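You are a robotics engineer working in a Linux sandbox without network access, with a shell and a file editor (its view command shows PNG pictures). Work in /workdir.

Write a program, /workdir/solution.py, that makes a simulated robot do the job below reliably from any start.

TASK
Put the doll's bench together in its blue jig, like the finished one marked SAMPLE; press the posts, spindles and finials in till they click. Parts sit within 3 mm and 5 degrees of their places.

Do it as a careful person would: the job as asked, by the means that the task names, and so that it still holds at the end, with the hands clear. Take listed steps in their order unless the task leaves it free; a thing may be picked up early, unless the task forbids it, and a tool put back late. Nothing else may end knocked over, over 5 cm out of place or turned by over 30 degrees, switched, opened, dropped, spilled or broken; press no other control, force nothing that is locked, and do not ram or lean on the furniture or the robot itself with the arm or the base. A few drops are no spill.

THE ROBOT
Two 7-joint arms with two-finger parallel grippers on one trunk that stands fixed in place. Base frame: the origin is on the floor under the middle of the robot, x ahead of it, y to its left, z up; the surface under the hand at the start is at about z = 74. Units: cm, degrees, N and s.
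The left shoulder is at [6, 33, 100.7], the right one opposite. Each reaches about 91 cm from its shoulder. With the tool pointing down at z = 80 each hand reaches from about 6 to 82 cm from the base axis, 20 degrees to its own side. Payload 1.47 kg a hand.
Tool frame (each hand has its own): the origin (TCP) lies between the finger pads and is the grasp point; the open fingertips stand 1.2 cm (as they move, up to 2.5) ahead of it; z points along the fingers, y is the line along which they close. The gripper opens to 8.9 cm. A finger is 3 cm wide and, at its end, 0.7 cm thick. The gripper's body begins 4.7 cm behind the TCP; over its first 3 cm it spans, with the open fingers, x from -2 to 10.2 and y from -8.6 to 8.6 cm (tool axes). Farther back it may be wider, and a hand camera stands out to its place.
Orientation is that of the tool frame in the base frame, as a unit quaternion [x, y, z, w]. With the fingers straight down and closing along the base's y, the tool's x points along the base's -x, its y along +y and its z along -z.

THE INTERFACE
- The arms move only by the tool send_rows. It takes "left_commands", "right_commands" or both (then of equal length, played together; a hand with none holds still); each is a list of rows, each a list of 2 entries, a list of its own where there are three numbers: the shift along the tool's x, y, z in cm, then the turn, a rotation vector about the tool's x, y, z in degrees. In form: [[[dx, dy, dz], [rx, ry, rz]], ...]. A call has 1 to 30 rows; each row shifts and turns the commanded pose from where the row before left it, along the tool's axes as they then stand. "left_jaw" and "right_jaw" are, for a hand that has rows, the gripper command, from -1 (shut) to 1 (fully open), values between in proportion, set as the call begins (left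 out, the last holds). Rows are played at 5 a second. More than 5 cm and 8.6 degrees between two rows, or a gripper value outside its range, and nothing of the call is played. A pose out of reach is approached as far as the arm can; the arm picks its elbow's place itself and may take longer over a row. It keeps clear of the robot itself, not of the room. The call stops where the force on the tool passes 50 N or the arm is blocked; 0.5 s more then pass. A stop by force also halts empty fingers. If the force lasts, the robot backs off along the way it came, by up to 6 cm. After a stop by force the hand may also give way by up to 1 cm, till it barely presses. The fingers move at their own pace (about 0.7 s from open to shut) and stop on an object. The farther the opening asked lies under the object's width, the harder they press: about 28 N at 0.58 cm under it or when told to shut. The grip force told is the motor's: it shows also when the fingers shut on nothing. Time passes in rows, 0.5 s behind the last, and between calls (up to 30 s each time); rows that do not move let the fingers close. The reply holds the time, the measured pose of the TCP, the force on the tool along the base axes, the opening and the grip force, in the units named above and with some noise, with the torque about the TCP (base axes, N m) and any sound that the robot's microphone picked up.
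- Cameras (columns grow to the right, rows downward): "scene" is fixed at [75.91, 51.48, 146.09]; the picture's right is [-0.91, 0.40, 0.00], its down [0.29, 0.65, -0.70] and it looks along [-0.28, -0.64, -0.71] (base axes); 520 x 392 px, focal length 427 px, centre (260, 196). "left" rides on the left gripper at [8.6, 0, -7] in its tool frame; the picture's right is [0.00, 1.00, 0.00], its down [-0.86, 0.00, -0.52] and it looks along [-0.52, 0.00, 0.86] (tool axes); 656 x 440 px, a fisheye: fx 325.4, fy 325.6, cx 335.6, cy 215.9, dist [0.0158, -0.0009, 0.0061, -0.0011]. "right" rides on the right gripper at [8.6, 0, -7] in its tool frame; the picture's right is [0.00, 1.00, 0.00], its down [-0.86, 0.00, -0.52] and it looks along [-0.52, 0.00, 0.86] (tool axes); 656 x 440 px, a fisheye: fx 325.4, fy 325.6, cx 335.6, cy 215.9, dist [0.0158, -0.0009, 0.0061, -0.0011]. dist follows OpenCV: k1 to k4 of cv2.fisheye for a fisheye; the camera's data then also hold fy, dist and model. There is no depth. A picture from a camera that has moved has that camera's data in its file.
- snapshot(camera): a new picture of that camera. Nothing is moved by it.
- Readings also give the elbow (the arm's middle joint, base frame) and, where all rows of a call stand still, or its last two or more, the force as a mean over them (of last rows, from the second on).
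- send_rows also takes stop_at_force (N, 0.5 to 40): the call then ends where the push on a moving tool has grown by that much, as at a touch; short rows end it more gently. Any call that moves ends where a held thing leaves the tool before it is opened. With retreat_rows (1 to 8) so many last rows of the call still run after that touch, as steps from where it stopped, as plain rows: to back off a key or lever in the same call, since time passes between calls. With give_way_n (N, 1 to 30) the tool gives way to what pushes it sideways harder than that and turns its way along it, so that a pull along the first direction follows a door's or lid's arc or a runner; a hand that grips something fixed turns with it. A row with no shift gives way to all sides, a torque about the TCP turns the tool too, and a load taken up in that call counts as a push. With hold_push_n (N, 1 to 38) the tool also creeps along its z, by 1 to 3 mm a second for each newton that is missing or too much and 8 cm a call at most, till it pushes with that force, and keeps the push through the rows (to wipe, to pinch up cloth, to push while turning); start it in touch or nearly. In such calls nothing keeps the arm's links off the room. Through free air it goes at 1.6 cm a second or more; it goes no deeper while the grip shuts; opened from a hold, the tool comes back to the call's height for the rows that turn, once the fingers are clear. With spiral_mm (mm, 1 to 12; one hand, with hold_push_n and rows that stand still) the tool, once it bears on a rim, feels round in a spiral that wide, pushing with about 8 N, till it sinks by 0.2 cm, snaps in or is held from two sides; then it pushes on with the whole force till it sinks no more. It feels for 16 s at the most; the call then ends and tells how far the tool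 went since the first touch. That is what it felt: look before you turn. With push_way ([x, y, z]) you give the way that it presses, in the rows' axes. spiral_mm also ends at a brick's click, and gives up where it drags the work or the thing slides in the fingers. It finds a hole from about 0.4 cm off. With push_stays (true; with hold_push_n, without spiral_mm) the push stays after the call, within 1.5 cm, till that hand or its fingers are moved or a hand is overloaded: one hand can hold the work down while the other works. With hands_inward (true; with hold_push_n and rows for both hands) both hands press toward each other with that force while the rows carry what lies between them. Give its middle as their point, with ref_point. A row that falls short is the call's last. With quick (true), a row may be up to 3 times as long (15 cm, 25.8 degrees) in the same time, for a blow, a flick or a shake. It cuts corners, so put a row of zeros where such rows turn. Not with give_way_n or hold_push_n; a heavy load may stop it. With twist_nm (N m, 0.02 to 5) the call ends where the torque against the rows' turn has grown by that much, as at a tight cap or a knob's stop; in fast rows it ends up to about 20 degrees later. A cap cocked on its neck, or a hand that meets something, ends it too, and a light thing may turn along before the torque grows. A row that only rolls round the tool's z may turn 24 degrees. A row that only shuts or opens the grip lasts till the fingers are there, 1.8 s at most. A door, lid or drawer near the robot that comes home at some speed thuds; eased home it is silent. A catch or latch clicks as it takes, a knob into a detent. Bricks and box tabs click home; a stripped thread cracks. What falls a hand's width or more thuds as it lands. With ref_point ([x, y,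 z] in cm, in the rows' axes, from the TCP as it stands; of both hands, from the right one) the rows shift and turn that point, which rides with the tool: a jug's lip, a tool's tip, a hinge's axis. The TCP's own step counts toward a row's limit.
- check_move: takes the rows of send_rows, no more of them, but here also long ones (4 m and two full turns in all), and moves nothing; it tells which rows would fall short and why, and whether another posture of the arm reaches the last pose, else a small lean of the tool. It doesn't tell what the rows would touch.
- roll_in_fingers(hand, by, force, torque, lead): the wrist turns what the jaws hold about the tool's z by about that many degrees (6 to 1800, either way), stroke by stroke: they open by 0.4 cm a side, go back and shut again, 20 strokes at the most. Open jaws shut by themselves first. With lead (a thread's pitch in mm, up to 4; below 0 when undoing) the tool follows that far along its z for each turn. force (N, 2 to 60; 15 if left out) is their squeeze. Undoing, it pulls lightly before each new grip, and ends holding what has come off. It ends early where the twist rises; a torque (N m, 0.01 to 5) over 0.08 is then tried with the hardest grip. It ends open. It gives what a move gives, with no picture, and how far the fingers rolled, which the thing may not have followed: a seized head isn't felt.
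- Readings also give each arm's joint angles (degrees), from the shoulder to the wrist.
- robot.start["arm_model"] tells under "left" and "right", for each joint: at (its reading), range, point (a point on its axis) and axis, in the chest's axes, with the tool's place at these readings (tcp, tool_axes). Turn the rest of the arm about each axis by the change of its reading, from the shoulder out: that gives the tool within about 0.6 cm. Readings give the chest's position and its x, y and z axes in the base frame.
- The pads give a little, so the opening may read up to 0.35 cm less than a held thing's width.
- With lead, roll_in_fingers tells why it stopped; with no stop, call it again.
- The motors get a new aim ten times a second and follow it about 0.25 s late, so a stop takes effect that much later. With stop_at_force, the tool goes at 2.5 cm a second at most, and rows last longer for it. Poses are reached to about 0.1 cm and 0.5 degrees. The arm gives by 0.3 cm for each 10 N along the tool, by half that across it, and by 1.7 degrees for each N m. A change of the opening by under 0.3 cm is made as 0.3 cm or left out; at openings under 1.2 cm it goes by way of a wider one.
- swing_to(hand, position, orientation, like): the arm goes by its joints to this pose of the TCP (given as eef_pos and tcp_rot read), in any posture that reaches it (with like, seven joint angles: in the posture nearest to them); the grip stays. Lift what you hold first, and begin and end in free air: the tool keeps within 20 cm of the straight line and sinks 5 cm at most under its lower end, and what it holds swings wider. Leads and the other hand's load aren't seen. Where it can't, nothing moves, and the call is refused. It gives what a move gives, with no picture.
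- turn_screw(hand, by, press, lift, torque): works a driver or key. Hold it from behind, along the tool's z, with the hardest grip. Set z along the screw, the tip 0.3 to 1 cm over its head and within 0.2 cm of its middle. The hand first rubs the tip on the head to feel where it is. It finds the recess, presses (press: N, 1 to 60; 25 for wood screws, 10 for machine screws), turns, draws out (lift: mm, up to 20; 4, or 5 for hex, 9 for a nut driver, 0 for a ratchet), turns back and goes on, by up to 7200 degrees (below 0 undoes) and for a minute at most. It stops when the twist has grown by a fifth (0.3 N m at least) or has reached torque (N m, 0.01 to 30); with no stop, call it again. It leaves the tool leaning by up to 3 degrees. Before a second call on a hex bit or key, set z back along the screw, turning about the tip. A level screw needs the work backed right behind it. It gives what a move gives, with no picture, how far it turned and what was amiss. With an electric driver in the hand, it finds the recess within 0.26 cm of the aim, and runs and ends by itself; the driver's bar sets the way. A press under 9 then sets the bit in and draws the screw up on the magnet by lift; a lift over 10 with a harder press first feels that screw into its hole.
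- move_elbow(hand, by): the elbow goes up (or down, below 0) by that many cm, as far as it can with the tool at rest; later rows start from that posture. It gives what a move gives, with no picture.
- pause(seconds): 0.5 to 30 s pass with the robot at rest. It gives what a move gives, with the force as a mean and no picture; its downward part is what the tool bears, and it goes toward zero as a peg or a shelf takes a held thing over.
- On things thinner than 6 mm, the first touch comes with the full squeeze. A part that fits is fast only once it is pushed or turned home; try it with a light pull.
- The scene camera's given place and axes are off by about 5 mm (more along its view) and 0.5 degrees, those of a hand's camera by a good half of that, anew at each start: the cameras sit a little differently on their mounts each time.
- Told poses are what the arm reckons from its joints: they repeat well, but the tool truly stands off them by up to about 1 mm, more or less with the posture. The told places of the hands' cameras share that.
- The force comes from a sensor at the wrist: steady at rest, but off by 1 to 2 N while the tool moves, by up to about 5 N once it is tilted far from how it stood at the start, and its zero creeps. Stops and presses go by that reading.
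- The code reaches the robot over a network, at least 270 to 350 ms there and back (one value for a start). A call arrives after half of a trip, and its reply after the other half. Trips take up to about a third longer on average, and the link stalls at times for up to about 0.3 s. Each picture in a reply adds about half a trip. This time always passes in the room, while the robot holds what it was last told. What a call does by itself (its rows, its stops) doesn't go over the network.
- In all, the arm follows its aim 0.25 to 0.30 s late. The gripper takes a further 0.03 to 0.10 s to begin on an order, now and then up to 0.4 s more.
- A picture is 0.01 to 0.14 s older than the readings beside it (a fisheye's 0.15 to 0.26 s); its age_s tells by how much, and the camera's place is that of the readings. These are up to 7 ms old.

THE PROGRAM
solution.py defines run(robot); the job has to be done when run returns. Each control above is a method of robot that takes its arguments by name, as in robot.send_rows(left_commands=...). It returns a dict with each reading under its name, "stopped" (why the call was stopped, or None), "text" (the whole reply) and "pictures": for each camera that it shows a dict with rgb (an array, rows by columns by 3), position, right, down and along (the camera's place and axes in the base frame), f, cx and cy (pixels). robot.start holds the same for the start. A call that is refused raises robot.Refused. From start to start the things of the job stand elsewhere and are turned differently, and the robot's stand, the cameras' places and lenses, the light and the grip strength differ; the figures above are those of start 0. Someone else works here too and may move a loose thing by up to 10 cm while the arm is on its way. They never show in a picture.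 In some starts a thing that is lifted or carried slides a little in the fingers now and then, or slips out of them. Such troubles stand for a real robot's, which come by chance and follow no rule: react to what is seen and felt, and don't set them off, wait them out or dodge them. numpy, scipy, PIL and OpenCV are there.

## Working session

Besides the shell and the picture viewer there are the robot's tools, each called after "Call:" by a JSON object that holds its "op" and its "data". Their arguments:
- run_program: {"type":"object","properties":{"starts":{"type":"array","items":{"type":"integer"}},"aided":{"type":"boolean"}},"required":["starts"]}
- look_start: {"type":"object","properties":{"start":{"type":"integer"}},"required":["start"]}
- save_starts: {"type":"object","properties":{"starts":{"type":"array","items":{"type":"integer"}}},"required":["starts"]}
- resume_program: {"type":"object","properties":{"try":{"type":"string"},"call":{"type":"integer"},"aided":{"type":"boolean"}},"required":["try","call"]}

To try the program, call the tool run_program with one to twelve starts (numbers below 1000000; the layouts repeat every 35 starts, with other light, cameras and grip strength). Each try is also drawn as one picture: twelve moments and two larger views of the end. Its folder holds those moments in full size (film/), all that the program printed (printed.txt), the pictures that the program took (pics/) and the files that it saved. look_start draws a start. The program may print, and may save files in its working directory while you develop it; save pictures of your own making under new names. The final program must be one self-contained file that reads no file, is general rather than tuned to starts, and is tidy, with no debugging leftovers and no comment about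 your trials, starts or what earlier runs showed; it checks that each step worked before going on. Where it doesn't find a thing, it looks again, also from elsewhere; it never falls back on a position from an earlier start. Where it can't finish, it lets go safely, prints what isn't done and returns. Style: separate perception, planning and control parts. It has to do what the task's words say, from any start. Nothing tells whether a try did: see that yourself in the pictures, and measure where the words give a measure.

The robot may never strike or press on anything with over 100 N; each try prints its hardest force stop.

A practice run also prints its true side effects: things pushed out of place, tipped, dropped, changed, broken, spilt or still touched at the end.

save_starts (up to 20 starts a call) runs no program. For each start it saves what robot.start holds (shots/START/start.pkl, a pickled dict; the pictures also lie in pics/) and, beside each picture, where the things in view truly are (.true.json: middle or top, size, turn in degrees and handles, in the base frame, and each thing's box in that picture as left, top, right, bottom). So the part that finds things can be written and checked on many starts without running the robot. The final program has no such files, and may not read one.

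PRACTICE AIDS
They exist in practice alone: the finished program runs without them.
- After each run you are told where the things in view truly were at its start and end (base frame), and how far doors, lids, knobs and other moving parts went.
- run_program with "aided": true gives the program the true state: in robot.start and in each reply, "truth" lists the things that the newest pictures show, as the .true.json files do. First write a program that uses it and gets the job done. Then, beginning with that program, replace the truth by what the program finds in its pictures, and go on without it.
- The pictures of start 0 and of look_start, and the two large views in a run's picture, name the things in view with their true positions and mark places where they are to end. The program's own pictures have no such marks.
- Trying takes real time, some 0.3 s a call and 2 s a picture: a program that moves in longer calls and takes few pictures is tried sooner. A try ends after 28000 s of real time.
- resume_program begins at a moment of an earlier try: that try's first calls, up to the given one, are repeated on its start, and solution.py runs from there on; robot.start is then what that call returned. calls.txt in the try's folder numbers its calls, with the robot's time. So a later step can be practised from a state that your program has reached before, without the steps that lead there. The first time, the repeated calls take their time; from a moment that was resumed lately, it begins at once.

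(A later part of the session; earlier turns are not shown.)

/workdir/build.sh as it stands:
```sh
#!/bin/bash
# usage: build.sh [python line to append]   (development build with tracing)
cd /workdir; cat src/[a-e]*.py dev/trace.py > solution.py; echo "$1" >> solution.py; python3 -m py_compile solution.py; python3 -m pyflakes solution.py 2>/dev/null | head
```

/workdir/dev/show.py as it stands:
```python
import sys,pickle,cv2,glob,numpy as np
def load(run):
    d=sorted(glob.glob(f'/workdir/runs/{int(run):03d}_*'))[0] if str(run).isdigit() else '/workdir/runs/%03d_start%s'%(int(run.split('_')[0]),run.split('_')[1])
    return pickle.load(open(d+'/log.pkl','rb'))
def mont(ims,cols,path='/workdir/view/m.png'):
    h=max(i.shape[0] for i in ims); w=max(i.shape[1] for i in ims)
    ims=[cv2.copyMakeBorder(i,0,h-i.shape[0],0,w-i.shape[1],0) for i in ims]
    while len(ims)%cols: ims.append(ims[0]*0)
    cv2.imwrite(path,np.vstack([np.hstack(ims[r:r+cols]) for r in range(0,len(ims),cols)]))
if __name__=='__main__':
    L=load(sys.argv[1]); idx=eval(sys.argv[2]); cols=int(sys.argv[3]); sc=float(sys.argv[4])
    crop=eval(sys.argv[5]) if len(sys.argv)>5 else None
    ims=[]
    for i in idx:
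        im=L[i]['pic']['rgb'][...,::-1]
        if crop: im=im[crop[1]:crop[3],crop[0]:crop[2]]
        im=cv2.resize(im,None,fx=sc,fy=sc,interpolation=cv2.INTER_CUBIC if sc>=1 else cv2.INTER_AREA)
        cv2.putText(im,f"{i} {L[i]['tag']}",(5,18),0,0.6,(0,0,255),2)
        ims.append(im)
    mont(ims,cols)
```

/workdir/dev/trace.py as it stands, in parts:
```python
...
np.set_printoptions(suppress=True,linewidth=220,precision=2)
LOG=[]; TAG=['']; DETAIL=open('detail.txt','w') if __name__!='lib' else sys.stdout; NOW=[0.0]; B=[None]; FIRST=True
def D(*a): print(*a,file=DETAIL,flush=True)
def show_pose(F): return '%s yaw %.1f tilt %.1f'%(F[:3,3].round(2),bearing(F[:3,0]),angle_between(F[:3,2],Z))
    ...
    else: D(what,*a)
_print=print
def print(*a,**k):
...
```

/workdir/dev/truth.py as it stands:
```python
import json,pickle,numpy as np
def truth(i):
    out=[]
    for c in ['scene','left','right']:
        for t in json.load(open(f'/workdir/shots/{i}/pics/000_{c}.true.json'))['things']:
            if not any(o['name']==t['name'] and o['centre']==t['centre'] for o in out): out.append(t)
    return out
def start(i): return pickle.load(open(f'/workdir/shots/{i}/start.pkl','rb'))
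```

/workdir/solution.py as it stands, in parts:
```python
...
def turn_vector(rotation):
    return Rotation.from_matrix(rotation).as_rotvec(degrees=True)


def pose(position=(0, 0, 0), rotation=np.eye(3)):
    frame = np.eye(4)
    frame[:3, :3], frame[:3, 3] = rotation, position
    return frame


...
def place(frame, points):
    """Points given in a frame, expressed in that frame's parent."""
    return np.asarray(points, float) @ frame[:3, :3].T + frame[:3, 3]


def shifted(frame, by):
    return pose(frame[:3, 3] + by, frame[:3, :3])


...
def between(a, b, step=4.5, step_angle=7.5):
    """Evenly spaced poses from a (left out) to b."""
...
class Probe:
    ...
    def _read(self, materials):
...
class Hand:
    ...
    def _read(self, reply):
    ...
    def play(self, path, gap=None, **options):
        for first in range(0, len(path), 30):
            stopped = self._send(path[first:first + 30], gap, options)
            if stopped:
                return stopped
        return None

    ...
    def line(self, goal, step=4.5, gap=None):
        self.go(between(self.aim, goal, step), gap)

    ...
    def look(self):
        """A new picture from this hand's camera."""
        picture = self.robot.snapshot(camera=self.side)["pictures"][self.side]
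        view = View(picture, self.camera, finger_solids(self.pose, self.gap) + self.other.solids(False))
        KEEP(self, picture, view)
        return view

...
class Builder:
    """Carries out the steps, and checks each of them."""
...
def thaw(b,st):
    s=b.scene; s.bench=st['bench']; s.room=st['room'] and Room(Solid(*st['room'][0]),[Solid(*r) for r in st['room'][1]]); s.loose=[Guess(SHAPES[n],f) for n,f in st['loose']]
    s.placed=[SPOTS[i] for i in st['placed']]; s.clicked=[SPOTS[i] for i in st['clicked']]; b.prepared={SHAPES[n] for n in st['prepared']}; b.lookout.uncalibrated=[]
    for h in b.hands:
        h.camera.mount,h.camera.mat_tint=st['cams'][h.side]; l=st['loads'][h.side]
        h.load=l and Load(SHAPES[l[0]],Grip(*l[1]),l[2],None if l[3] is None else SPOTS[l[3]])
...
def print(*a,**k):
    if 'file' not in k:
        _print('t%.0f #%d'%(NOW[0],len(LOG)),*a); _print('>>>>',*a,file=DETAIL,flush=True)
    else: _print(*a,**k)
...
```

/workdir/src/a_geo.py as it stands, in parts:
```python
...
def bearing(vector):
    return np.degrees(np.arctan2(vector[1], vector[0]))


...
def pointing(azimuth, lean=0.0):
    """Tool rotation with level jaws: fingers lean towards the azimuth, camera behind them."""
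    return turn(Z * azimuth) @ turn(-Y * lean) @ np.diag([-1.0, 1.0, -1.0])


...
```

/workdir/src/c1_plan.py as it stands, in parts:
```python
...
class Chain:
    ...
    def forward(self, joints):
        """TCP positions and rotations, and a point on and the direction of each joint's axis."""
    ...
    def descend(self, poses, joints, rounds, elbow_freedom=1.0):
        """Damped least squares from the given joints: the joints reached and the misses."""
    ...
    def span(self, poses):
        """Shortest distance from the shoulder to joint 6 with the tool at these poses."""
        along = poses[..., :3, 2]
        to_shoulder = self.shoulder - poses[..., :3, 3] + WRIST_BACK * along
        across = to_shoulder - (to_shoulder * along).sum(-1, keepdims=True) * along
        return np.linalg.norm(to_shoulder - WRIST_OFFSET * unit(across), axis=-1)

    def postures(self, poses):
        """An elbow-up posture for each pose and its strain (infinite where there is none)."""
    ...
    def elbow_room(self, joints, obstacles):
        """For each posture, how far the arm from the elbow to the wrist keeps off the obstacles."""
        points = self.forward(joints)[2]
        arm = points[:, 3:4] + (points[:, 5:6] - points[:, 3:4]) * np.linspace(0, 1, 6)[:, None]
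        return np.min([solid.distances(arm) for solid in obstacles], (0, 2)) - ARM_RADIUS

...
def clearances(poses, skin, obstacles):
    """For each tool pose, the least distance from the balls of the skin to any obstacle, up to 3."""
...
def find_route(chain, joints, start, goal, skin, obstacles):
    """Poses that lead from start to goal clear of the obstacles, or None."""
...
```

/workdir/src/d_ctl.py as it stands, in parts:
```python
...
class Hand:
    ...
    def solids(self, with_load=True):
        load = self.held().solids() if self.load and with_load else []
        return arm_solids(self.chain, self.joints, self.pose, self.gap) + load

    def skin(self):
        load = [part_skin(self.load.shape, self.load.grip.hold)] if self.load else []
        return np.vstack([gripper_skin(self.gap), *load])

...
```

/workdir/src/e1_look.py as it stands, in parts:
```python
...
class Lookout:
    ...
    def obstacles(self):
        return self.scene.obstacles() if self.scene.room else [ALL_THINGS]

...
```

```bash
cd /workdir/runs/021_start18 && ls && grep -v '^      ' detail.txt | cut -c1-230 | head -120
```

```text
calls.txt
detail.txt
film
film.png
log.pkl
pics
printed.txt
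solution.py
steps.pkl
SURVEY jig [65.58  0.47 76.81] yaw -84.9 tilt 0.2 mat [64.4   2.35] [82.8 32.1] racks [([68.0, -24.0], [20.1, 2.7]), ([55.0, 30.0], [11.4, 2.7]), ([68.0, 28.0], [8.7, 2.7]), ([55.0, 22.0], [4.2, 2.7]), ([55.0, -23.0], [5.4, 1.8])]
    seat [52.6  5.3 75.8] 0.97 | cres [42.9 -7.1 75.4] 1.00 | leg [55.  29.8 79.6] 0.83 | leg [55.  34.2 79.6] 0.80 | leg [54.9 25.4 79.6] 0.75 | leg [55.  21.  79.6] 0.74 | post [68.  31.  79.6] 0.95 | post [68.  25.  79.7] 0.89 
STEP 0 t161.2
STEP 1 t161.2
PICK t161 ('leg', 'right', array([55. , 21. , 79.6]), 'cost 1.2 lean 25', 3)
  refit recheck moved [-0.15  0.15 -0.02] turn 0.2 sup 1.00 n122
STEP 2 t199.9
  watch True lean 25 ray [ -6. -23.  -6.]
  measure views 2 base 0.97 n267 [65.54  0.46 76.77] yaw -84.9 tilt 0.2 part 0.90 n256 rel [-0.    0.04  5.09] yaw 45.2 tilt 0.2 rival 0 ['0.90', '0.89']
  miss [[-0.06, -0.0, -1.74]]
  measure views 2 base 0.98 n248 [65.59  0.45 76.73] yaw -85.0 tilt 0.1 part 0.89 n252 rel [-0.01 -0.03  3.3 ] yaw 45.4 tilt 0.2 rival 0 ['0.89', '0.91']
  miss [[0.02, -0.01, 0.05]]
  lower 3 N depth 2.94 [-0.3  0.   1. ] False
  judge views 2 base 0.98 n244 [65.6   0.41 76.69] yaw -85.0 tilt 0.1 part 0.95 n206 rel [-0.02 -0.02  0.08] yaw -0.0 tilt 0.3 rival 0 ['0.95', '0.28']
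STEP 3 t233.3
PICK t233 ('leg', 'left', array([55. , 34.2, 79.6]), 'cost 1.1 lean 25', 2)
  refit recheck moved [ 0.11 -0.02 -0.04] turn 0.6 sup 0.99 n124
STEP 4 t256.8
  watch True lean 25 ray [ 6. 23. -6.]
  measure views 2 base 0.83 n362 [65.63  0.3  76.66] yaw -85.1 tilt 0.2 part 0.86 n264 rel [-0.09 -0.01  4.87] yaw 105.1 tilt 0.7 rival 1 ['0.86', '0.86']
  miss [[0.03, -0.08, -1.52]]
  measure views 2 base 0.83 n339 [65.64  0.3  76.69] yaw -85.0 tilt 0.3 part 0.86 n264 rel [-0.    0.03  3.38] yaw 105.2 tilt 0.2 rival 0 ['0.86', '0.86']
  miss [[-0.01, 0.0, -0.03]]
  lower 3 N depth 3.00 [-0.3  0.1 -0.1] False
  judge views 2 base 0.83 n335 [65.63  0.32 76.66] yaw -85.0 tilt 0.3 part 0.85 n206 rel [-0.04  0.02  0.06] yaw -0.0 tilt 0.1 rival 0 ['0.85', '0.34']
STEP 5 t292.3
PICK t292 ('leg', 'left', array([54.9, 25.4, 79.6]), 'cost 0.8 lean 25', 1)
  refit recheck moved [ 0.12 -0.1  -0.04] turn 0.4 sup 0.92 n124
STEP 6 t319.0
  watch True lean 25 ray [23.  6. -7.]
  measure views 2 base 0.98 n257 [65.58  0.34 76.65] yaw -85.2 tilt 0.1 part 0.86 n259 rel [-0.08  0.13  4.92] yaw 150.1 tilt 0.4 rival 0 ['0.86', '0.84']
  miss [[-0.12, -0.1, -1.57]]
  measure views 2 base 0.98 n226 [65.6   0.36 76.67] yaw -85.1 tilt 0.1 part 0.85 n259 rel [-0.02 -0.02  3.34] yaw 150.1 tilt 0.4 rival 1 ['0.88', '0.85']
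  miss [[0.02, -0.02, 0.01]]
  lower 3 N depth 2.99 [-0.4  0.   0.4] False
  judge views 2 base 0.98 n226 [65.58  0.34 76.66] yaw -85.1 tilt 0.1 part 0.93 n204 rel [-0.05  0.01  0.04] yaw -0.0 tilt 0.0 rival 0 ['0.93', '0.25']
STEP 7 t348.7
PICK t349 ('leg', 'left', array([55. , 29.8, 79.6]), 'cost 1.0 lean 10', 0)
>>>> Setback: the right hand fell short of its aim
SURVEY jig [65.56  0.49 76.82] yaw -84.7 tilt 0.3 mat [64.4   2.35] [82.8 32.1] racks [([68.0, -24.0], [20.1, 2.7]), ([55.0, 31.0], [9.9, 2.7]), ([68.0, 28.0], [8.7, 2.7]), ([55.0, 24.0], [3.9, 2.7]), ([55.0, -23.0], [5.4, 2.1]), 
    seat [52.6  5.3 75.9] 0.89 | cres [42.9 -7.1 75.4] 0.96 | leg [55.  29.8 79.5] 0.76 | post [68.  25.  79.7] 0.97 | post [68.  31.  79.7] 0.91 | spin [ 68.  -28.5  79.7] 0.92 | spin [ 68.  -15.3  79.7] 0.91 | spin [ 68.  -19.7 
STEP 8 t420.1
PICK t420 ('leg', 'left', array([55. , 29.8, 79.5]), 'cost 1.0 lean 10', 0)
  refit recheck moved [ 0.1   0.02 -0.02] turn 0.3 sup 0.98 n108
STEP 9 t450.5
  watch True lean 10 ray [19. -0. -5.]
  measure views 2 base 0.98 n294 [65.58  0.3  76.7 ] yaw -85.0 tilt 0.1 part 0.80 n279 rel [-0.16 -0.21  5.13] yaw -89.6 tilt 0.9 rival 1 ['0.78', '0.80']
  miss [[0.22, -0.15, -1.78]]
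  measure views 2 base 0.98 n287 [65.59  0.32 76.65] yaw -85.0 tilt 0.1 part 0.81 n250 rel [0.02 0.08 3.35] yaw -89.5 tilt 0.2 rival 1 ['0.80', '0.81']
  miss [[-0.08, 0.01, 0.0]]
  measure views 2 base 0.97 n286 [65.57  0.31 76.69] yaw -85.0 tilt 0.1 part 0.84 n250 rel [0.06 0.12 3.28] yaw -89.5 tilt 0.3 rival 1 ['0.82', '0.84']
  miss [[-0.12, 0.04, 0.07]]
  measure views 2 base 0.97 n279 [65.58  0.27 76.67] yaw -85.1 tilt 0.1 part 0.82 n236 rel [ 0.04 -0.07  3.19] yaw -89.5 tilt 0.4 rival 1 ['0.80', '0.82']
  miss [[0.06, 0.04, 0.16]]
  lower 3 N depth 1.93 [ 0.6 -0.1 -0.1] False
  lower 6 N depth 2.91 [ 1.2 -0.5  0.3] False
  judge views 2 base 0.94 n285 [65.57  0.29 76.69] yaw -85.0 tilt 0.1 part 0.69 n162 rel [-0.02 -0.    0.06] yaw -0.0 tilt 0.0 rival 0 ['0.69', '0.23']
STEP 10 t497.1
STEP 11 t497.1
PICK t497 ('seat', 'left', array([52.6,  5.3, 75.9]), 'cost 2.0 lean 1', 4)
  refit study moved [ 0.04 -0.03 -0.11] turn 0.9 sup 0.98 n480
PICK t518 ('seat', 'left', array([52.6,  5.3, 75.8]), 'cost 2.0 lean 0', 4)
  refit recheck moved [-0.    0.01  0.01] turn 0.1 sup 0.97 n170
STEP 12 t533.2
  watch True lean 0 ray [13. 23. -7.]
  measure views 2 base 0.93 n588 [65.6   0.29 76.72] yaw -85.1 tilt 0.0 part 0.92 n230 rel [-0.06  0.    2.74] yaw 0.2 tilt 0.5 rival 0 ['0.92', '0.91']
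  miss [[0.04, -0.05, -1.34], [-0.02, -0.07, -1.44]]
  measure views 2 base 0.91 n475 [65.58  0.3  76.72] yaw -85.0 tilt 0.2 part 0.90 n255 rel [ 0.04 -0.01  1.37] yaw -0.4 tilt 0.8 rival 0 ['0.90', '0.90']
  miss [[-0.04, 0.04, 0.08], [0.05, 0.07, -0.13]]
  lower 3 N depth 1.00 [-1.   0.   0.1] False
  judge views 2 base 0.84 n398 [65.62  0.34 76.69] yaw -85.0 tilt 0.2 part 0.96 n358 rel [ 0.01 -0.    0.04] yaw -0.2 tilt 0.4 rival 0 ['0.96', '0.96']
STEP 13 t571.1
STEP 14 t571.1
PICK t571 ('post', 'left', array([68. , 31. , 79.7]), 'cost 1.6 lean 25', 6)
  refit recheck moved [ 0.06  0.02 -0.  ] turn 0.2 sup 0.95 n44
STEP 15 t606.0
  watch True lean 25 ray [24. -0. -6.]
  measure views 2 base 0.97 n239 [65.63  0.39 76.7 ] yaw -85.2 tilt 0.1 part 0.90 n207 rel [0.05 0.11 3.15] yaw -119.5 tilt 0.3 rival 1 ['0.91', '0.90']
  miss [[-0.12, 0.05, -1.8]]
  measure views 2 base 0.98 n221 [65.63  0.36 76.72] yaw -85.2 tilt 0.1 part 0.91 n207 rel [0.03 0.02 1.39] yaw -119.5 tilt 0.2 rival 1 ['0.91', '0.91']
  miss [[-0.02, 0.03, -0.04]]
  lower 3 N depth 0.94 [-0.7  0.2  0.5] False
  judge views 2 base 0.96 n217 [65.63  0.36 76.74] yaw -85.2 tilt 0.0 part 0.98 n184 rel [0.03 0.01 0.13] yaw 0.0 tilt 0.2 rival 0 ['0.98', '0.50']
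STEP 16 t636.5
PRESS t636 right cost 1.5 lean 10 0
  push 16 first 0.06 now -0.07 False
  push 24 first 0.06 now -0.04 False
  push 32 first 0.06 now -0.16 False
  push 40 first 0.06 now -0.11 False
>>>> Setback: the right hand fell short of its aim
SURVEY jig [65.97 -4.24 76.69] yaw -85.2 tilt 0.1 mat [64.4   2.35] [82.8 32.1] racks [([68.0, -25.0], [17.4, 2.7]), ([68.0, 27.0], [6.9, 2.7]), ([55.0, 23.0], [5.1, 3.0]), ([55.0, 28.0], [4.5, 2.7]), ([55.0, 33.0], [5.1, 2.4]), (
    cres [42.9 -7.2 75.4] 0.97 | post [68.  25.  79.6] 0.95 | spin [ 68.  -19.7  79.6] 0.91 | spin [ 68.  -28.6  79.6] 0.89 | spin [ 68.  -24.2  79.6] 0.86 | spin [ 68.  -33.   79.6] 0.86 | spin [ 57.7 -40.1  75. ] 0.40 | fini [ 5
STEP 17 t789.3
PRESS t789 right cost 1.4 lean 0 0
>>>> Setback: the post was not felt in its place
>>>> Not done: post not in place, spindle not in place, spindle not in place, spindle not in place, spindle not in place, spindle not in place, crest rail not in place, finial not in place, finial not in place, post not clicked in
>>>> real 1180 cpu 147
```

```bash
cd /workdir/runs/021_start18 && grep -B8 '>>>>' detail.txt | cut -c1-200 | head -60; head -5 calls.txt | cut -c1-200
```

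```text
      l t348.7 n3 p[66.16  7.69 88.03] e[-0.04 -0.01 -0.02] a[ 0.3 -0.1  0.2] F[-0.3 -0.1 -0.2] g2.96   
      picture 41 judge left
      picture 42 judge right
  judge views 2 base 0.98 n226 [65.58  0.34 76.66] yaw -85.1 tilt 0.1 part 0.93 n204 rel [-0.05  0.01  0.04] yaw -0.0 tilt 0.0 rival 0 ['0.93', '0.25']
STEP 7 t348.7
PICK t349 ('leg', 'left', array([55. , 29.8, 79.6]), 'cost 1.0 lean 10', 0)
      r t353.5 n7 p[54.08  4.96 98.08] e[ 0.13 -0.01 -9.92] a[ 0.1  0.4 -0. ] F[0.1 0.1 0.3] g8.89   
      r t354.9 n3 p[54.09  4.94 98.03] e[ 0.14 -0.03 -9.97] a[-0.   0.3 -0.1] F[0.  0.3 0.2] g8.89   
>>>> Setback: the right hand fell short of its aim
--
      r t697.0 n30 p[68.49 -8.9  95.3 ] e[0.54 0.44 4.52] a[ 0.8 -3.  -0. ] F[-0.5  0.5  4.4] g0.00 [24] stopped in row 17 (right hand): the force on the tool change 
  push 24 first 0.06 now -0.04 False
      r t702.5 n30 p[69.03 -8.48 95.18] e[1.08 0.86 4.4 ] a[ 1.4 -5.3  0.1] F[-3.7 -0.4  5. ] g0.00 [32] stopped in row 23 (right hand): the force on the tool change 
  push 32 first 0.06 now -0.16 False
      r t709.5 n30 p[70.11 -8.13 95.23] e[2.16 1.21 4.45] a[ 2.1 -8.6 -0.2] F[-4.1  0.   7.3] g0.00 [40] stopped in row 30 (right hand): the force on the tool change 
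  push 40 first 0.06 now -0.11 False
      r t711.2 n4 p[69.86 -8.21 96.9 ] e[ 1.91  1.13 -0.38] a[ 2.1 -8.5 -0.2] F[0.1 0.9 1. ] g0.00   
      r t712.7 n3 p[69.87 -8.21 96.91] e[ 1.92  1.13 -0.37] a[ 2.1 -8.5 -0.2] F[0.  0.8 1. ] g0.00   
>>>> Setback: the right hand fell short of its aim
--
PRESS t789 right cost 1.4 lean 0 0
      r t818.7 n1 p[ 45.97 -48.04 105.74] e[ 0.   -0.03  0.06] a[ 0.1  0.1 -0. ] F[-0.6  0.9  0.8] g0.00 [-1.0]  
      r t823.6 n20 p[ 68.74 -13.98  97.32] e[0.06 0.04 0.04] a[-0.3 -0.2  0.1] F[-0.4  1.3  0.8] g0.00   
      l t825.3 n1 p[ 45.99  47.99 105.66] e[-0.    0.   -0.02] a[ 0.1 -0.1  0.3] F[-0.5  0.6 -0.7] g0.00 [-1.0]  
      l t829.5 n15 p[64.6   2.2  89.15] e[-0.01  0.02 -0.05] a[0.  0.1 0.1] F[-0.7  0.7 -0.3] g0.00   
      l t832.8 n14 p[64.68  2.19 87.25] e[0.07 0.01 0.85] a[0.1 0.2 0.1] F[-0.5  0.8  0.3] g0.00 [3] stopped in row 13 (left hand): the force on the tool changed 
      l t835.3 n8 p[64.7   2.15 87.24] e[ 0.09 -0.03 -0.  ] a[-0.  -0.1  0.1] F[-2.   1.6  8.3] g0.00 [8, True]  
      r t839.2 n15 p[ 68.71 -14.02  94.49] e[0.03 0.   0.11] a[-0.3 -0.2  0.1] F[-0.1  1.3  1.2] g0.00 [3]  
>>>> Setback: the post was not felt in its place
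      l t841.5 n7 p[64.59  2.23 90.01] e[-0.11  0.08 -0.73] a[0. 0. 0.] F[-0.7  0.4 -0.3] g0.00 [12]  
      r t843.8 n7 p[ 68.69 -14.    98.  ] e[-0.02  0.02  0.01] a[ 0.1 -0.   0. ] F[-0.3  0.9  0.6] g0.00 [12]  
      r t848.8 n20 p[ 45.92 -48.07 105.61] e[-0.05 -0.06 -0.07] a[ 0.2 -0.3 -0.3] F[0.1 1.1 0.8] g0.00   
      l t852.6 n14 p[ 45.95  48.03 105.02] e[-0.04  0.04 -0.66] a[ 0.  -0.3 -0.1] F[-0.7  0.6 -0.5] g0.00   
      l t854.1 n3 p[ 45.98  48.   105.  ] e[-0.01  0.01 -0.68] a[ 0.1 -0.1  0. ] F[-0.6  0.7 -0.6] g0.00   
      l t855.6 n3 p[ 46.01  48.12 105.72] e[0.02 0.13 0.04] a[ 0.1 -0.1  0. ] F[-0.3  0.7 -0.7] g0.00   
>>>> Not done: post not in place, spindle not in place, spindle not in place, spindle not in place, spindle not in place, spindle not in place, crest rail not in place, finial not in place, finial not
>>>> real 1180 cpu 147
1 2.8 s send_rows
2 5.1 s swing_to
3 8.2 s send_rows
4 10.5 s swing_to
5 14.6 s send_rows
```

```bash
cd /workdir/runs/021_start18 && grep -A22 'PRESS t636' detail.txt | cut -c1-260; grep -n "row's line" -r ../01[5-9]*/printed.txt | head -3; grep -h -A12 'poke' ../019*/printed.txt | head -40 | cut -c1-200
```

```text
PRESS t636 right cost 1.5 lean 10 0
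      l t646.1 n18 p[ 45.81  47.91 105.53] e[-0.18 -0.08 -0.15] a[-0.3 -0.   0.5] F[-0.5  0.3 -0.2] g2.85   
      l t647.6 n3 p[ 45.82  47.88 105.52] e[-0.17 -0.11 -0.16] a[-0.3 -0.   0.5] F[-0.5  0.4 -0.2] g2.85   
      l t649.1 n3 p[ 46.    48.04 105.68] e[0.01 0.05 0.  ] a[ 0.2 -0.1 -0.3] F[-0.8  0.4 -0.1] g2.85   
      r t650.8 n1 p[55.23 -9.49 93.6 ] e[ 0.07  0.05 -0.01] a[0.1 0.2 0. ] F[0.4 0.8 0.7] g0.00 [-1.0]  
      r t658.8 n30 p[ 49.45 -34.09 101.28] e[ 0.16  0.01 -0.04] a[ 0.4 -0.  -0. ] F[0.1 0.8 0.6] g0.00   
      r t663.3 n18 p[ 46.09 -47.99 105.62] e[ 0.12  0.02 -0.06] a[ 0.2  0.3 -0.1] F[0.2 0.9 0.8] g0.00   
      r t668.6 n21 p[68.13 -9.29 97.17] e[ 0.18  0.05 -0.11] a[-0.1  0.1  0. ] F[-0.1  1.   0.7] g0.00   
      r t670.1 n3 p[68.11 -9.29 97.18] e[ 0.16  0.05 -0.1 ] a[-0.1  0.1  0.1] F[0.  1.1 0.8] g0.00   
      r t671.5 n3 p[67.93 -9.36 97.4 ] e[-0.02 -0.02  0.12] a[-0.1  0.1  0.1] F[0.1 1.1 0.8] g0.00   
      l t673.0 n1 p[ 46.    48.03 105.68] e[0.01 0.04 0.  ] a[ 0.3 -0.2 -0.3] F[-0.4  0.4 -0.3] g0.00 [-1.0]  
      l t676.8 n14 p[64.14  6.7  89.18] e[-0.16 -0.07 -0.09] a[-0.1  0.1 -0.3] F[ 0.   0.2 -0.6] g0.00   
      l t678.3 n3 p[64.12  6.75 89.2 ] e[-0.18 -0.02 -0.07] a[-0.1  0.1 -0.4] F[-0.4  0.2 -0.4] g0.00   
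      l t679.8 n3 p[64.36  6.74 89.29] e[ 0.06 -0.03  0.02] a[ 0.3 -0.1  0.1] F[-0.4  0.5 -0.5] g0.00   
      l t683.2 n14 p[64.4   6.79 87.25] e[0.1  0.02 0.78] a[ 0.3 -0.1  0.1] F[-0.6  0.6  0.7] g0.00 [3] stopped in row 13 (left hand): the force on the tool changed 
      l t685.7 n8 p[64.47  6.69 87.24] e[ 0.17 -0.08 -0.01] a[ 0.3 -0.3  0.1] F[-1.5  1.3  7.8] g0.00 [8, True]  
      r t689.5 n15 p[67.96 -9.36 95.34] e[ 0.01 -0.02  0.96] a[-0.1  0.1  0.1] F[0.2 1.  1.6] g0.00 [3] stopped in row 14 (right hand): the force on the tool change 
      r t692.8 n30 p[68.12 -9.14 95.27] e[0.17 0.2  4.34] a[ 0.4 -1.   0.2] F[0.5 0.8 3.2] g0.00 [16] stopped in row 12 (right hand): the force on the tool change 
  push 16 first 0.06 now -0.07 False
      r t697.0 n30 p[68.49 -8.9  95.3 ] e[0.54 0.44 4.52] a[ 0.8 -3.  -0. ] F[-0.5  0.5  4.4] g0.00 [24] stopped in row 17 (right hand): the force on the tool change 
  push 24 first 0.06 now -0.04 False
      r t702.5 n30 p[69.03 -8.48 95.18] e[1.08 0.86 4.4 ] a[ 1.4 -5.3  0.1] F[-3.7 -0.4  5. ] g0.00 [32] stopped in row 23 (right hand): the force on the tool change 
  push 32 first 0.06 now -0.16 False
poke left (np.int64(-75), 10)
   l t1016.0 n12 p[67.01  6.04 97.07] e[ 0.05 -0.04 -0.  ] a[ 0.1 -0.2  0.1] F[-0.8  0.5  0.5] g0.00  [3] stopped in row 10  
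   l t1018.4 n8 p[67.    6.04 97.05] e[ 0.04 -0.04 -0.02] a[ 0.1 -0.6  0.1] F[-0.8  0.6  6.6] g0.00  [8, True]  
poke right (np.int64(75), 10)
 first touch 0.141
 F 14 -0.03 False
 F 20 -0.17 True
```

View /workdir/runs/021_start18/film.png

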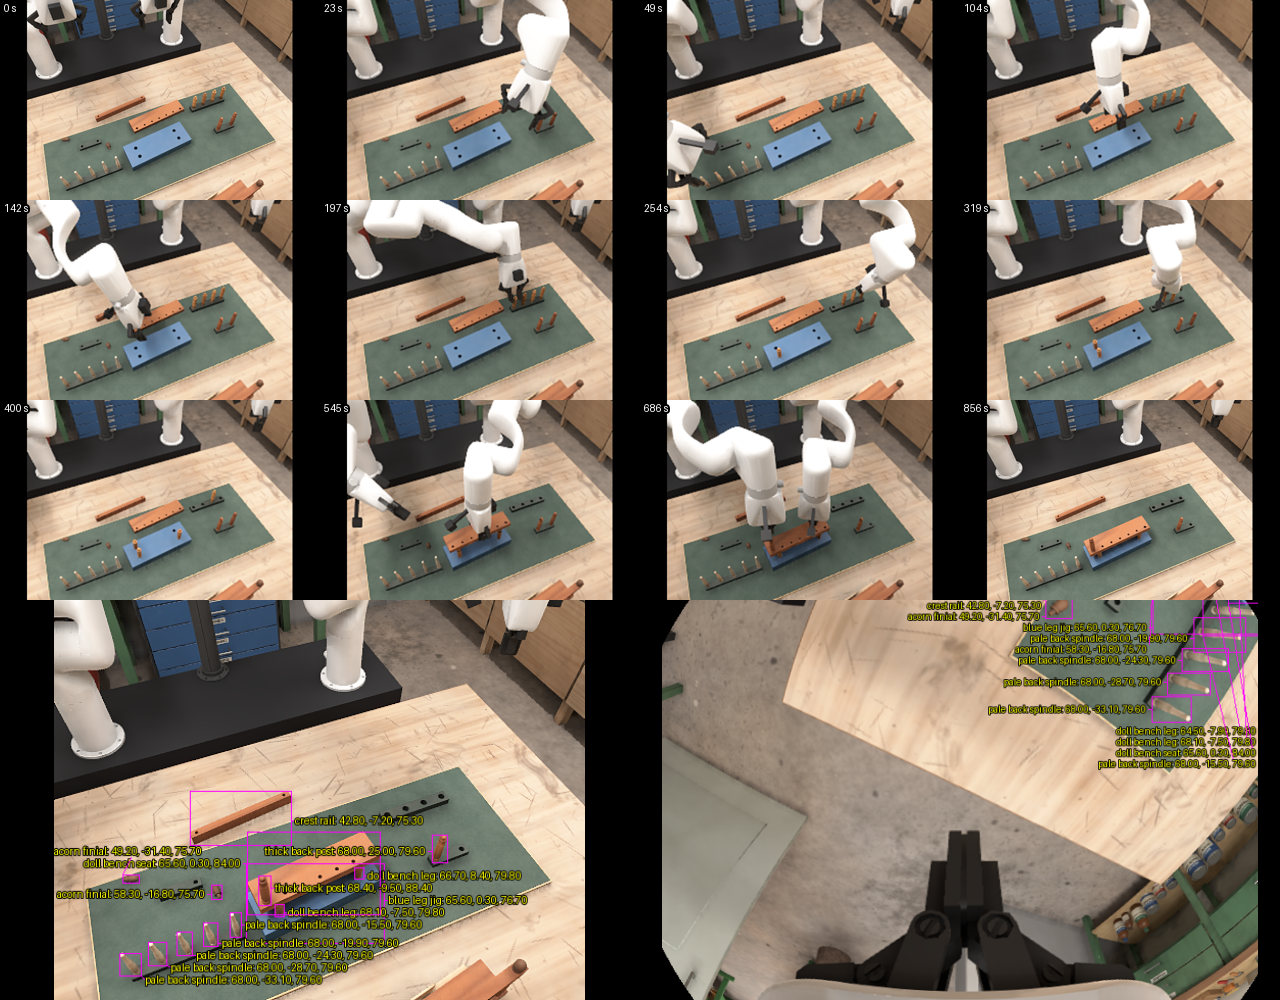

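```bash
cd /workdir && grep -n ' 685.7 s' runs/021_start18/calls.txt; cat > dev/x1.py <<'E'
def run(robot):
    st=pickle.load(open('/workdir/runs/021_start18/steps.pkl','rb'))[16]; robot.start['arm_model']=st['model']
    b=B[0]=Builder(robot); thaw(b,st); h=b.hands[1]; tool=shifted(h.pose,-2*Z)
    t=_time.time(); h.play([h.aim]*3); f0=h.force; print('call',_time.time()-t,f0); t=_time.time(); h.look(); print('pic',_time.time()-t)
    r=robot.send_rows(right_commands=[[list(-0.2*h.aim[2,:3]),[0,0,0]]]*15,stop_at_force=3); print(r['text']); h._read(r); h.aim=h.pose; tip0=place(h.pose,Z*2.4); a0=h.aim
    for k in range(7):
        h.play(between(h.aim,shifted(h.aim,-0.4*Z),0.2)+[h.aim@pose()]*0); h.play([h.aim]*2)
        print(k,'aim',(h.aim[:3,3]-a0[:3,3]),'tip',place(h.pose,Z*2.4)-tip0,'rot',turn_vector(h.pose[:3,:3]@a0[:3,:3].T),'F',h.force-f0,h.clicked)
        if h.clicked or h.force[2]>28: break
    h.line(shifted(a0,Z),1); print(h.pose[:3,3]-a0[:3,3],np.degrees(h.joints))
E
./build.sh; cat dev/x1.py >> solution.py
```

```text
263:263 685.7 s send_rows
```

Call:
{"op": "resume_program", "data": {"try": "021_start18", "call": 263}}

```text
start 18: the program ran to its end; ended at 707 s after 14 calls; force stops 0; side effects: settle seat is still touched; picture: runs/022_start18/film.png
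truly, at the start (base frame, cm): blue leg jig middle [65.6, 0.3, 76.7], turned 95.0 degrees; doll bench leg middle [55.0, 34.2, 79.4], turned -90.0 degrees; doll bench leg middle [55.0, 29.8, 79.4], turned -90.0 degrees; doll bench leg middle [55.0, 25.4, 79.4], turned -90.0 degrees; doll bench leg middle [55.0, 21.0, 79.4], turned -90.0 degrees; doll bench seat middle [52.6, 5.3, 75.8], turned -84.0 degrees; crest rail middle [42.8, -7.2, 75.3], turned 97.0 degrees; pale back spindle middle [68.0, -15.5, 79.6], turned -90.0 degrees; pale back spindle middle [68.0, -19.9, 79.6], turned -90.0 degrees; pale back spindle middle [68.0, -24.3, 79.6], turned -90.0 degrees; pale back spindle middle [68.0, -28.7, 79.6], turned -90.0 degrees; pale back spindle middle [68.0, -33.1, 79.6], turned -90.0 degrees; thick back post middle [68.0, 31.0, 79.6], turned -90.0 degrees; thick back post middle [68.0, 25.0, 79.6], turned -90.0 degrees; acorn finial middle [58.3, -16.8, 75.7], turned 6.0 degrees; acorn finial middle [49.2, -31.4, 75.7], turned -107.0 degrees
truly, at the end (base frame, cm): blue leg jig middle [65.6, 0.3, 76.7], turned 95.0 degrees; doll bench leg middle [64.6, -7.9, 79.8], turned 110.0 degrees; doll bench leg middle [63.2, 8.0, 79.8], turned -84.0 degrees; doll bench leg middle [66.7, 8.4, 79.8], turned -160.0 degrees; doll bench leg middle [68.1, -7.6, 79.9], turned -118.0 degrees; doll bench seat middle [65.7, 0.2, 84.0], turned -85.0 degrees; crest rail middle [42.8, -7.2, 75.3], turned 97.0 degrees; pale back spindle middle [68.0, -15.5, 79.6], turned -90.0 degrees; pale back spindle middle [68.0, -19.9, 79.6], turned -90.0 degrees; pale back spindle middle [68.0, -24.3, 79.6], turned -90.0 degrees; pale back spindle middle [68.0, -28.7, 79.6], turned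 -90.0 degrees; pale back spindle middle [68.0, -33.1, 79.6], turned -90.0 degrees; thick back post middle [68.5, -9.6, 88.3], turned -115.0 degrees; thick back post middle [68.0, 25.0, 79.6], turned -90.0 degrees; acorn finial middle [58.3, -16.8, 75.7], turned 6.0 degrees; acorn finial middle [49.2, -31.4, 75.7], turned -107.0 degrees
t687 #0 call 4.247335195541382 [0.6 1.  0.9]
t687 #1 pic 1.6944613456726074
t687 #1 time: 691.2
left_eef_pos: [64.45, 6.7, 87.23]
left_tcp_rot: [0.966, -0.258, 0.002, -0.003]
left_contact_force: [-1.4, 1.3, 7.8]
left_still pressing with: 8
left_wrist_torque: [0.01, 0.07, 0.0]
left_finger_gap: 0.0
left_grasp_force: 20.1
left_joint angles: [3.7, 42.4, 30.1, 77.3, -22.2, 66.0, 6.4]
left_elbow: [28.9, 28.89, 119.3]
right_eef_pos: [68.0, -9.39, 95.34]
right_tcp_rot: [0.988, -0.129, 0.085, 0.012]
right_contact_force: [0.5, 0.8, 1.7]
right_wrist_torque: [-0.11, 0.1, -0.02]
right_finger_gap: 0.0
right_grasp_force: 22.6
right_joint angles: [-2.2, 38.9, 37.8, 73.8, -31.6, 68.9, 52.8]
right_elbow: [27.7, -30.62, 120.9]
right joints allow a turn about the tool's z of: [130.0, -240.0]
chest position: [-0.04, -0.01, 100.68]
chest axes: [[1.0, 0.0, 0.0002], [0.0, 1.0, 0.0], [-0.0002, 0.0, 1.0]]
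stopped in row 13 (right hand): the force on the tool changed by as much as was asked; the commanded pose now lies on the row's line, as far along as the tool got
t694 #1 0 aim [ 0.   0.  -0.4] tip [ 0.06  0.03 -0.04] rot [ 0.07 -0.35  0.01] F [-0.4 -0.2  4.7] False
t697 #1 1 aim [ 0.   0.  -0.8] tip [ 0.06  0.14 -0.08] rot [ 0.27 -0.62 -0.09] F [-0.4  0.   9.2] False
t700 #1 2 aim [ 0.   0.  -1.2] tip [ 0.12  0.18 -0.09] rot [ 0.36 -0.86 -0.08] F [-0.5 -0.1 12.5] False
t702 #1 3 aim [ 0.   0.  -1.6] tip [ 0.26  0.25 -0.11] rot [ 0.43 -1.1   0.05] F [-0.3  0.  16.7] False
t705 #1 4 aim [ 0.  0. -2.] tip [ 0.28  0.15 -0.21] rot [ 0.41 -1.33 -0.06] F [-1.8 -1.6 20.4] True
t707 #1 [-0.04 -0.01  1.04] [ -1.7  38.3  37.3  72.7 -30.8  70.1  52.2]
```

```bash
cd /workdir/dev && cat > off.py <<'E'
from lib import *
import types,lib,time
exec(open('/workdir/dev/trace.py').read().replace("DETAIL=open('detail.txt','w') if __name__!='lib' else sys.stdout","DETAIL=sys.stdout").split('_print=print')[0],lib.__dict__)
from lib import *
S0=start(0)
def builder(e):
    """A Builder without a robot, in the state of a logged picture."""
    st=dict(S0); st['arm_model']=e['state']['model']
    b=Builder(types.SimpleNamespace(start=st)); thaw(b,e['state']); lib.B[0]=b
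    for h in b.hands:
        h.pose=h.aim=e['T'][h.side]; h.joints=e['J'][h.side]; h.gap=e['gaps'][h.side]
    return b
E
python3 - <<'E'
from off import *
L=load('21_18'); b=builder(L[42]); l,r=b.hands
print(show_pose(r.pose),r.pose[:3,:3],np.degrees(r.joints)); print(show_pose(l.pose),np.degrees(l.joints))
for h in (l,r): print(h.chain.forward(h.joints[None])[2][0][[1,3,5]])
obs=b.scene.obstacles()+l.solids()
print(clearances([r.pose,shifted(r.pose,10*Z)],r.skin(),l.solids()))
print(r.chain.span(shifted(r.pose,10*Z)))
j=r.joints
for p in between(r.pose,shifted(r.pose,20*Z),2):
    (j,),(m,)=r.chain.descend(p[None],j[None],5); print(np.degrees(j).round(),m.round(2),r.chain.elbow_room(j[None],l.solids()),clearances([p],r.skin(),l.solids()))
print(np.degrees(r.chain.low),np.degrees(r.chain.high))
E
grep -B32 -A3 'STEP 7' ../runs/021_start18/detail.txt | grep '      r' | cut -c1-150
```

```text
[54.04  4.96 87.16] yaw -165.2 tilt 129.3 [[-0.61 -0.26  0.75]
 [-0.16  0.97  0.2 ]
 [-0.77  0.   -0.63]] [ -80.7  -43.4  112.2  127.4  -36.4  -16.  -100.4]
[66.16  7.69 88.03] yaw -114.7 tilt 154.0 [ 22.2  44.   14.2  71.1 -37.4  73.5 -68.6]
[[  6.03  33.   100.69]
 [ 27.78  22.72 118.23]
 [ 56.15   3.2  111.35]]
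[[  6.01 -33.   100.69]
 [  7.33 -10.92 120.61]
 [ 36.7   -7.44 101.69]]
[ 3.   -1.76]
39.36097360899603
[ -80.  -39.  111.  127.  -38.  -13. -102.] 0.0 [10.02] [2.68]
[ -79.  -35.  110.  127.  -40.  -10. -103.] 0.0 [9.36] [2.45]
[ -77.  -30.  109.  127.  -41.   -6. -105.] 0.0 [8.84] [1.6]
[ -76.  -26.  109.  126.  -42.   -3. -106.] 0.0 [8.46] [-0.15]
[ -74.  -22.  107.  125.  -43.    1. -108.] 0.0 [8.24] [-1.76]
[ -72.  -19.  106.  125.  -44.    5. -110.] 0.0 [8.15] [-3.15]
[ -69.  -15.  104.  123.  -45.    9. -111.] 0.0 [8.22] [-4.67]
[ -66.  -11.  102.  122.  -46.   13. -113.] 0.0 [8.43] [-5.49]
[ -62.   -8.  100.  120.  -47.   17. -113.] 0.0 [8.81] [-5.72]
[ -57.   -3.   97.  118.  -51.   22. -113.] 0.0 [9.35] [-6.47]
[-170. -111. -170.    2. -170.  -90. -170.] [170. 113. 170. 176. 170. 173. 170.]
      r t302.7 n30 p[ 48.92 -42.88 102.2 ] e[ 0.09 -0.06  0.02] a[-0.   0.1 -0.1] F[-0.1  0.1  0.4] g8.89   
      r t305.3 n8 p[ 46.02 -48.05 105.77] e[ 0.05 -0.04  0.09] a[0.1 0.1 0.2] F[0.3 0.1 0.2] g8.89   
      r t328.6 n18 p[54.04  4.96 87.16] e[ 0.09 -0.01 -0.  ] a[-0.   0.3 -0.1] F[ 0.2 -0.2  0.5] g8.89   
      r t353.5 n7 p[54.08  4.96 98.08] e[ 0.13 -0.01 -9.92] a[ 0.1  0.4 -0. ] F[0.1 0.1 0.3] g8.89   
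      r t354.9 n3 p[54.09  4.94 98.03] e[ 0.14 -0.03 -9.97] a[-0.   0.3 -0.1] F[0.  0.3 0.2] g8.89   
```

```bash
cd /workdir/dev && python3 - <<'E'
from off import *
L=load('21_18'); b=builder(L[42]); l,r=b.hands
obs=b.scene.obstacles()+l.solids()
j0=r.chain.postures([r.rest])[0][0]; print('rest',np.degrees(j0).round(), 'actual',np.degrees(L[38]['J']['right']).round())
path=find_route(r.chain,j0,r.rest,r.pose,r.skin(),obs); print(len(path)); j=L[38]['J']['right']
for p in path:
    (j,),(m,)=r.chain.descend(p[None],j[None],5)
print('pred',np.degrees(j).round(),'act',np.degrees(r.joints).round(),'post',np.degrees(r.chain.postures([r.pose])[0][0]).round(),r.chain.postures([r.pose])[1])
j=r.joints
for p in path[::-1][1:]:
    (j,),(m,)=r.chain.descend(p[None],j[None],5); print(np.degrees(j).round(),m.round(2),r.chain.elbow_room(j[None],obs),clearances([p],r.skin(),obs))
last=None
for k,e in enumerate(L[:72]):
    h=b.hands[e['cam']=='right']; J,s=h.chain.postures([e['T'][e['cam']]]); a=e['J'][e['cam']]
    el=lambda q:h.chain.forward(q[None])[2][0][3]
    if np.linalg.norm(el(a)-el(J[0]))>9: print(k,e['tag'],e['cam'],np.degrees(a).round(),np.degrees(J[0]).round(),el(a).round(),el(J[0]).round())
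E
```

```text
rest [ -21.  -10.    1.  113.    0.   77. -141.] actual [ -81.  -43.  112.  127.  -36.  -16. -100.]
17
pred [ -81.  -43.  113.  128.  -32.  -16. -105.] act [ -81.  -43.  112.  127.  -36.  -16. -100.] post [  41.   20.   -2.  118. -107.   19.  -55.] [0.92]
[ -81.  -35.  112.  132.  -39.  -14. -101.] 0.0 [12.21] [2.78]
[ -82.  -26.  110.  135.  -42.  -10. -103.] 0.0 [13.87] [3.]
[ -81.  -16.  107.  138.  -44.   -5. -104.] 0.0 [15.72] [3.]
[ -72.   -5.   97.  140.  -50.    2. -102.] 0.0 [17.57] [3.]
[-70.   8.  91. 139. -68.  12. -90.] 3.62 [19.13] [3.]
[-89.  21. 112. 141. -61.  24. -98.] 0.0 [21.37] [3.]
[ -94.   29.  115.  142.  -59.   32. -101.] 0.0 [23.46] [3.]
[ -98.   35.  117.  141.  -55.   39. -104.] 0.0 [25.51] [3.]
[-101.   39.  119.  140.  -52.   46. -106.] 0.0 [27.54] [3.]
[-104.   42.  121.  139.  -48.   52. -107.] 0.0 [29.58] [3.]
[-107.   44.  122.  136.  -45.   58. -108.] 0.0 [31.63] [3.]
[-109.   45.  122.  133.  -43.   64. -109.] 0.0 [33.71] [3.]
[-111.   45.  122.  130.  -40.   69. -110.] 0.0 [35.79] [3.]
[-113.   44.  121.  125.  -38.   74. -110.] 0.0 [37.89] [3.]
[-114.   43.  120.  121.  -37.   79. -110.] 0.0 [39.98] [3.]
[-114.   41.  118.  116.  -35.   84. -111.] 0.0 [42.06] [3.]
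16 calib left [-110.  -59.  132.  138.   -6.  -73.   42.] [ 25.  43.   2. 139.  -2. -71.  -2.] [ 19.   9. 113.] [ 28.  23. 119.]
38 measure right [ -81.  -43.  112.  127.  -36.  -16. -100.] [  41.   20.   -2.  118. -107.   19.  -55.] [  7. -11. 121.] [ 17. -23. 126.]
40 measure right [ -81.  -43.  112.  127.  -36.  -16. -100.] [  41.   20.   -2.  118. -107.   19.  -55.] [  7. -11. 121.] [ 17. -23. 126.]
42 judge right [ -81.  -43.  112.  127.  -36.  -16. -100.] [  41.   20.   -2.  118. -107.   19.  -55.] [  7. -11. 121.] [ 17. -23. 126.]
57 measure right [ -75.  -55.  117.  117.   16.    5. -127.] [ 52.  28.  -5. 110. -84.  33. -61.] [  4.  -7. 115.] [ 18. -19. 124.]
59 measure right [ -75.  -55.  117.  117.   16.    5. -127.] [ 52.  28.  -5. 110. -84.  33. -61.] [  4.  -7. 115.] [ 18. -19. 124.]
61 measure right [ -75.  -55.  117.  117.   16.    5. -127.] [ 52.  28.  -5. 110. -84.  33. -61.] [  4.  -7. 115.] [ 18. -19. 124.]
63 measure right [ -75.  -55.  117.  117.   16.    5. -127.] [ 52.  28.  -5. 110. -84.  33. -61.] [  4.  -7. 115.] [ 18. -19. 124.]
65 judge right [ -75.  -55.  117.  117.   16.    5. -127.] [ 52.  28.  -5. 110. -84.  33. -61.] [  4.  -7. 115.] [ 18. -19. 124.]
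```

```bash
cd /workdir/dev && python3 - <<'E'
from off import *
L=load('21_18'); b=builder(L[42]); l,r=b.hands
for off in ([40,15,5],[46,20,0],[48,20,-1],[50,22,0],[50,18,2]):
  for h in (l,r):
    az=bearing(np.array(off)*[1,h.outward,0])+180
    P=pose(h.chain.shoulder+np.array(off)*[1,h.outward,1],pointing(az)); J,s=h.chain.postures([P]); print(off,h.side,round(az),np.degrees(J[0]).round(),s)
for s in ('left','right'): print(s,np.round([np.degrees(e['J'][s][6]) for e in L[:72] if e['cam']==s]))
E
```

```text
[40, 15, 5] left 201 [-21. -10.  -0. 113.  -0.  77.  -0.] [0.]
[40, 15, 5] right 159 [-21. -10.   0. 113.   0.  77.  -0.] [0.]
[46, 20, 0] left 203 [-24.   5.  -0. 105.  -0.  71.  -0.] [0.]
[46, 20, 0] right 157 [-23.   5.   0. 105.   0.  71.  -0.] [0.]
[48, 20, -1] left 203 [-23.   9.  -0. 102.  -0.  70.  -0.] [0.]
[48, 20, -1] right 157 [-23.   9.   0. 102.   0.  70.  -0.] [0.]
[50, 22, 0] left 204 [-24.  14.  -0.  93.  -0.  73.  -0.] [0.]
[50, 22, 0] right 156 [-24.  14.   0.  93.   0.  73.  -0.] [0.]
[50, 18, 2] left 200 [-20.  10.  -0.  94.  -0.  75.  -0.] [0.]
[50, 18, 2] right 160 [-20.  10.   0.  94.   0.  75.  -0.] [0.]
left [ -88.  -83.  -61.  -47.  -65.  -67.  -61.   73.  129. -104.   42.   73.   73.   73.   -0.  -98.  -96.  -97.  -24.  -70.  -69.  -69.  -91.  -84.  -63.  -54.  -72.  -86.   10.   34.   36.   35.   35.   35.   35.  -49.
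  -34.  -44.  -43.]
right [ -88.  -83.  -61.  -47.  -65.  -67.  -60.   72.  130.   -8. -126. -102.  -88.  -87.  -87.   56.   56.   56. -100. -100. -100.  -88.  -81.  -59.  -41.  -61.  -77. -127. -127. -127. -127. -127.   71.]
```

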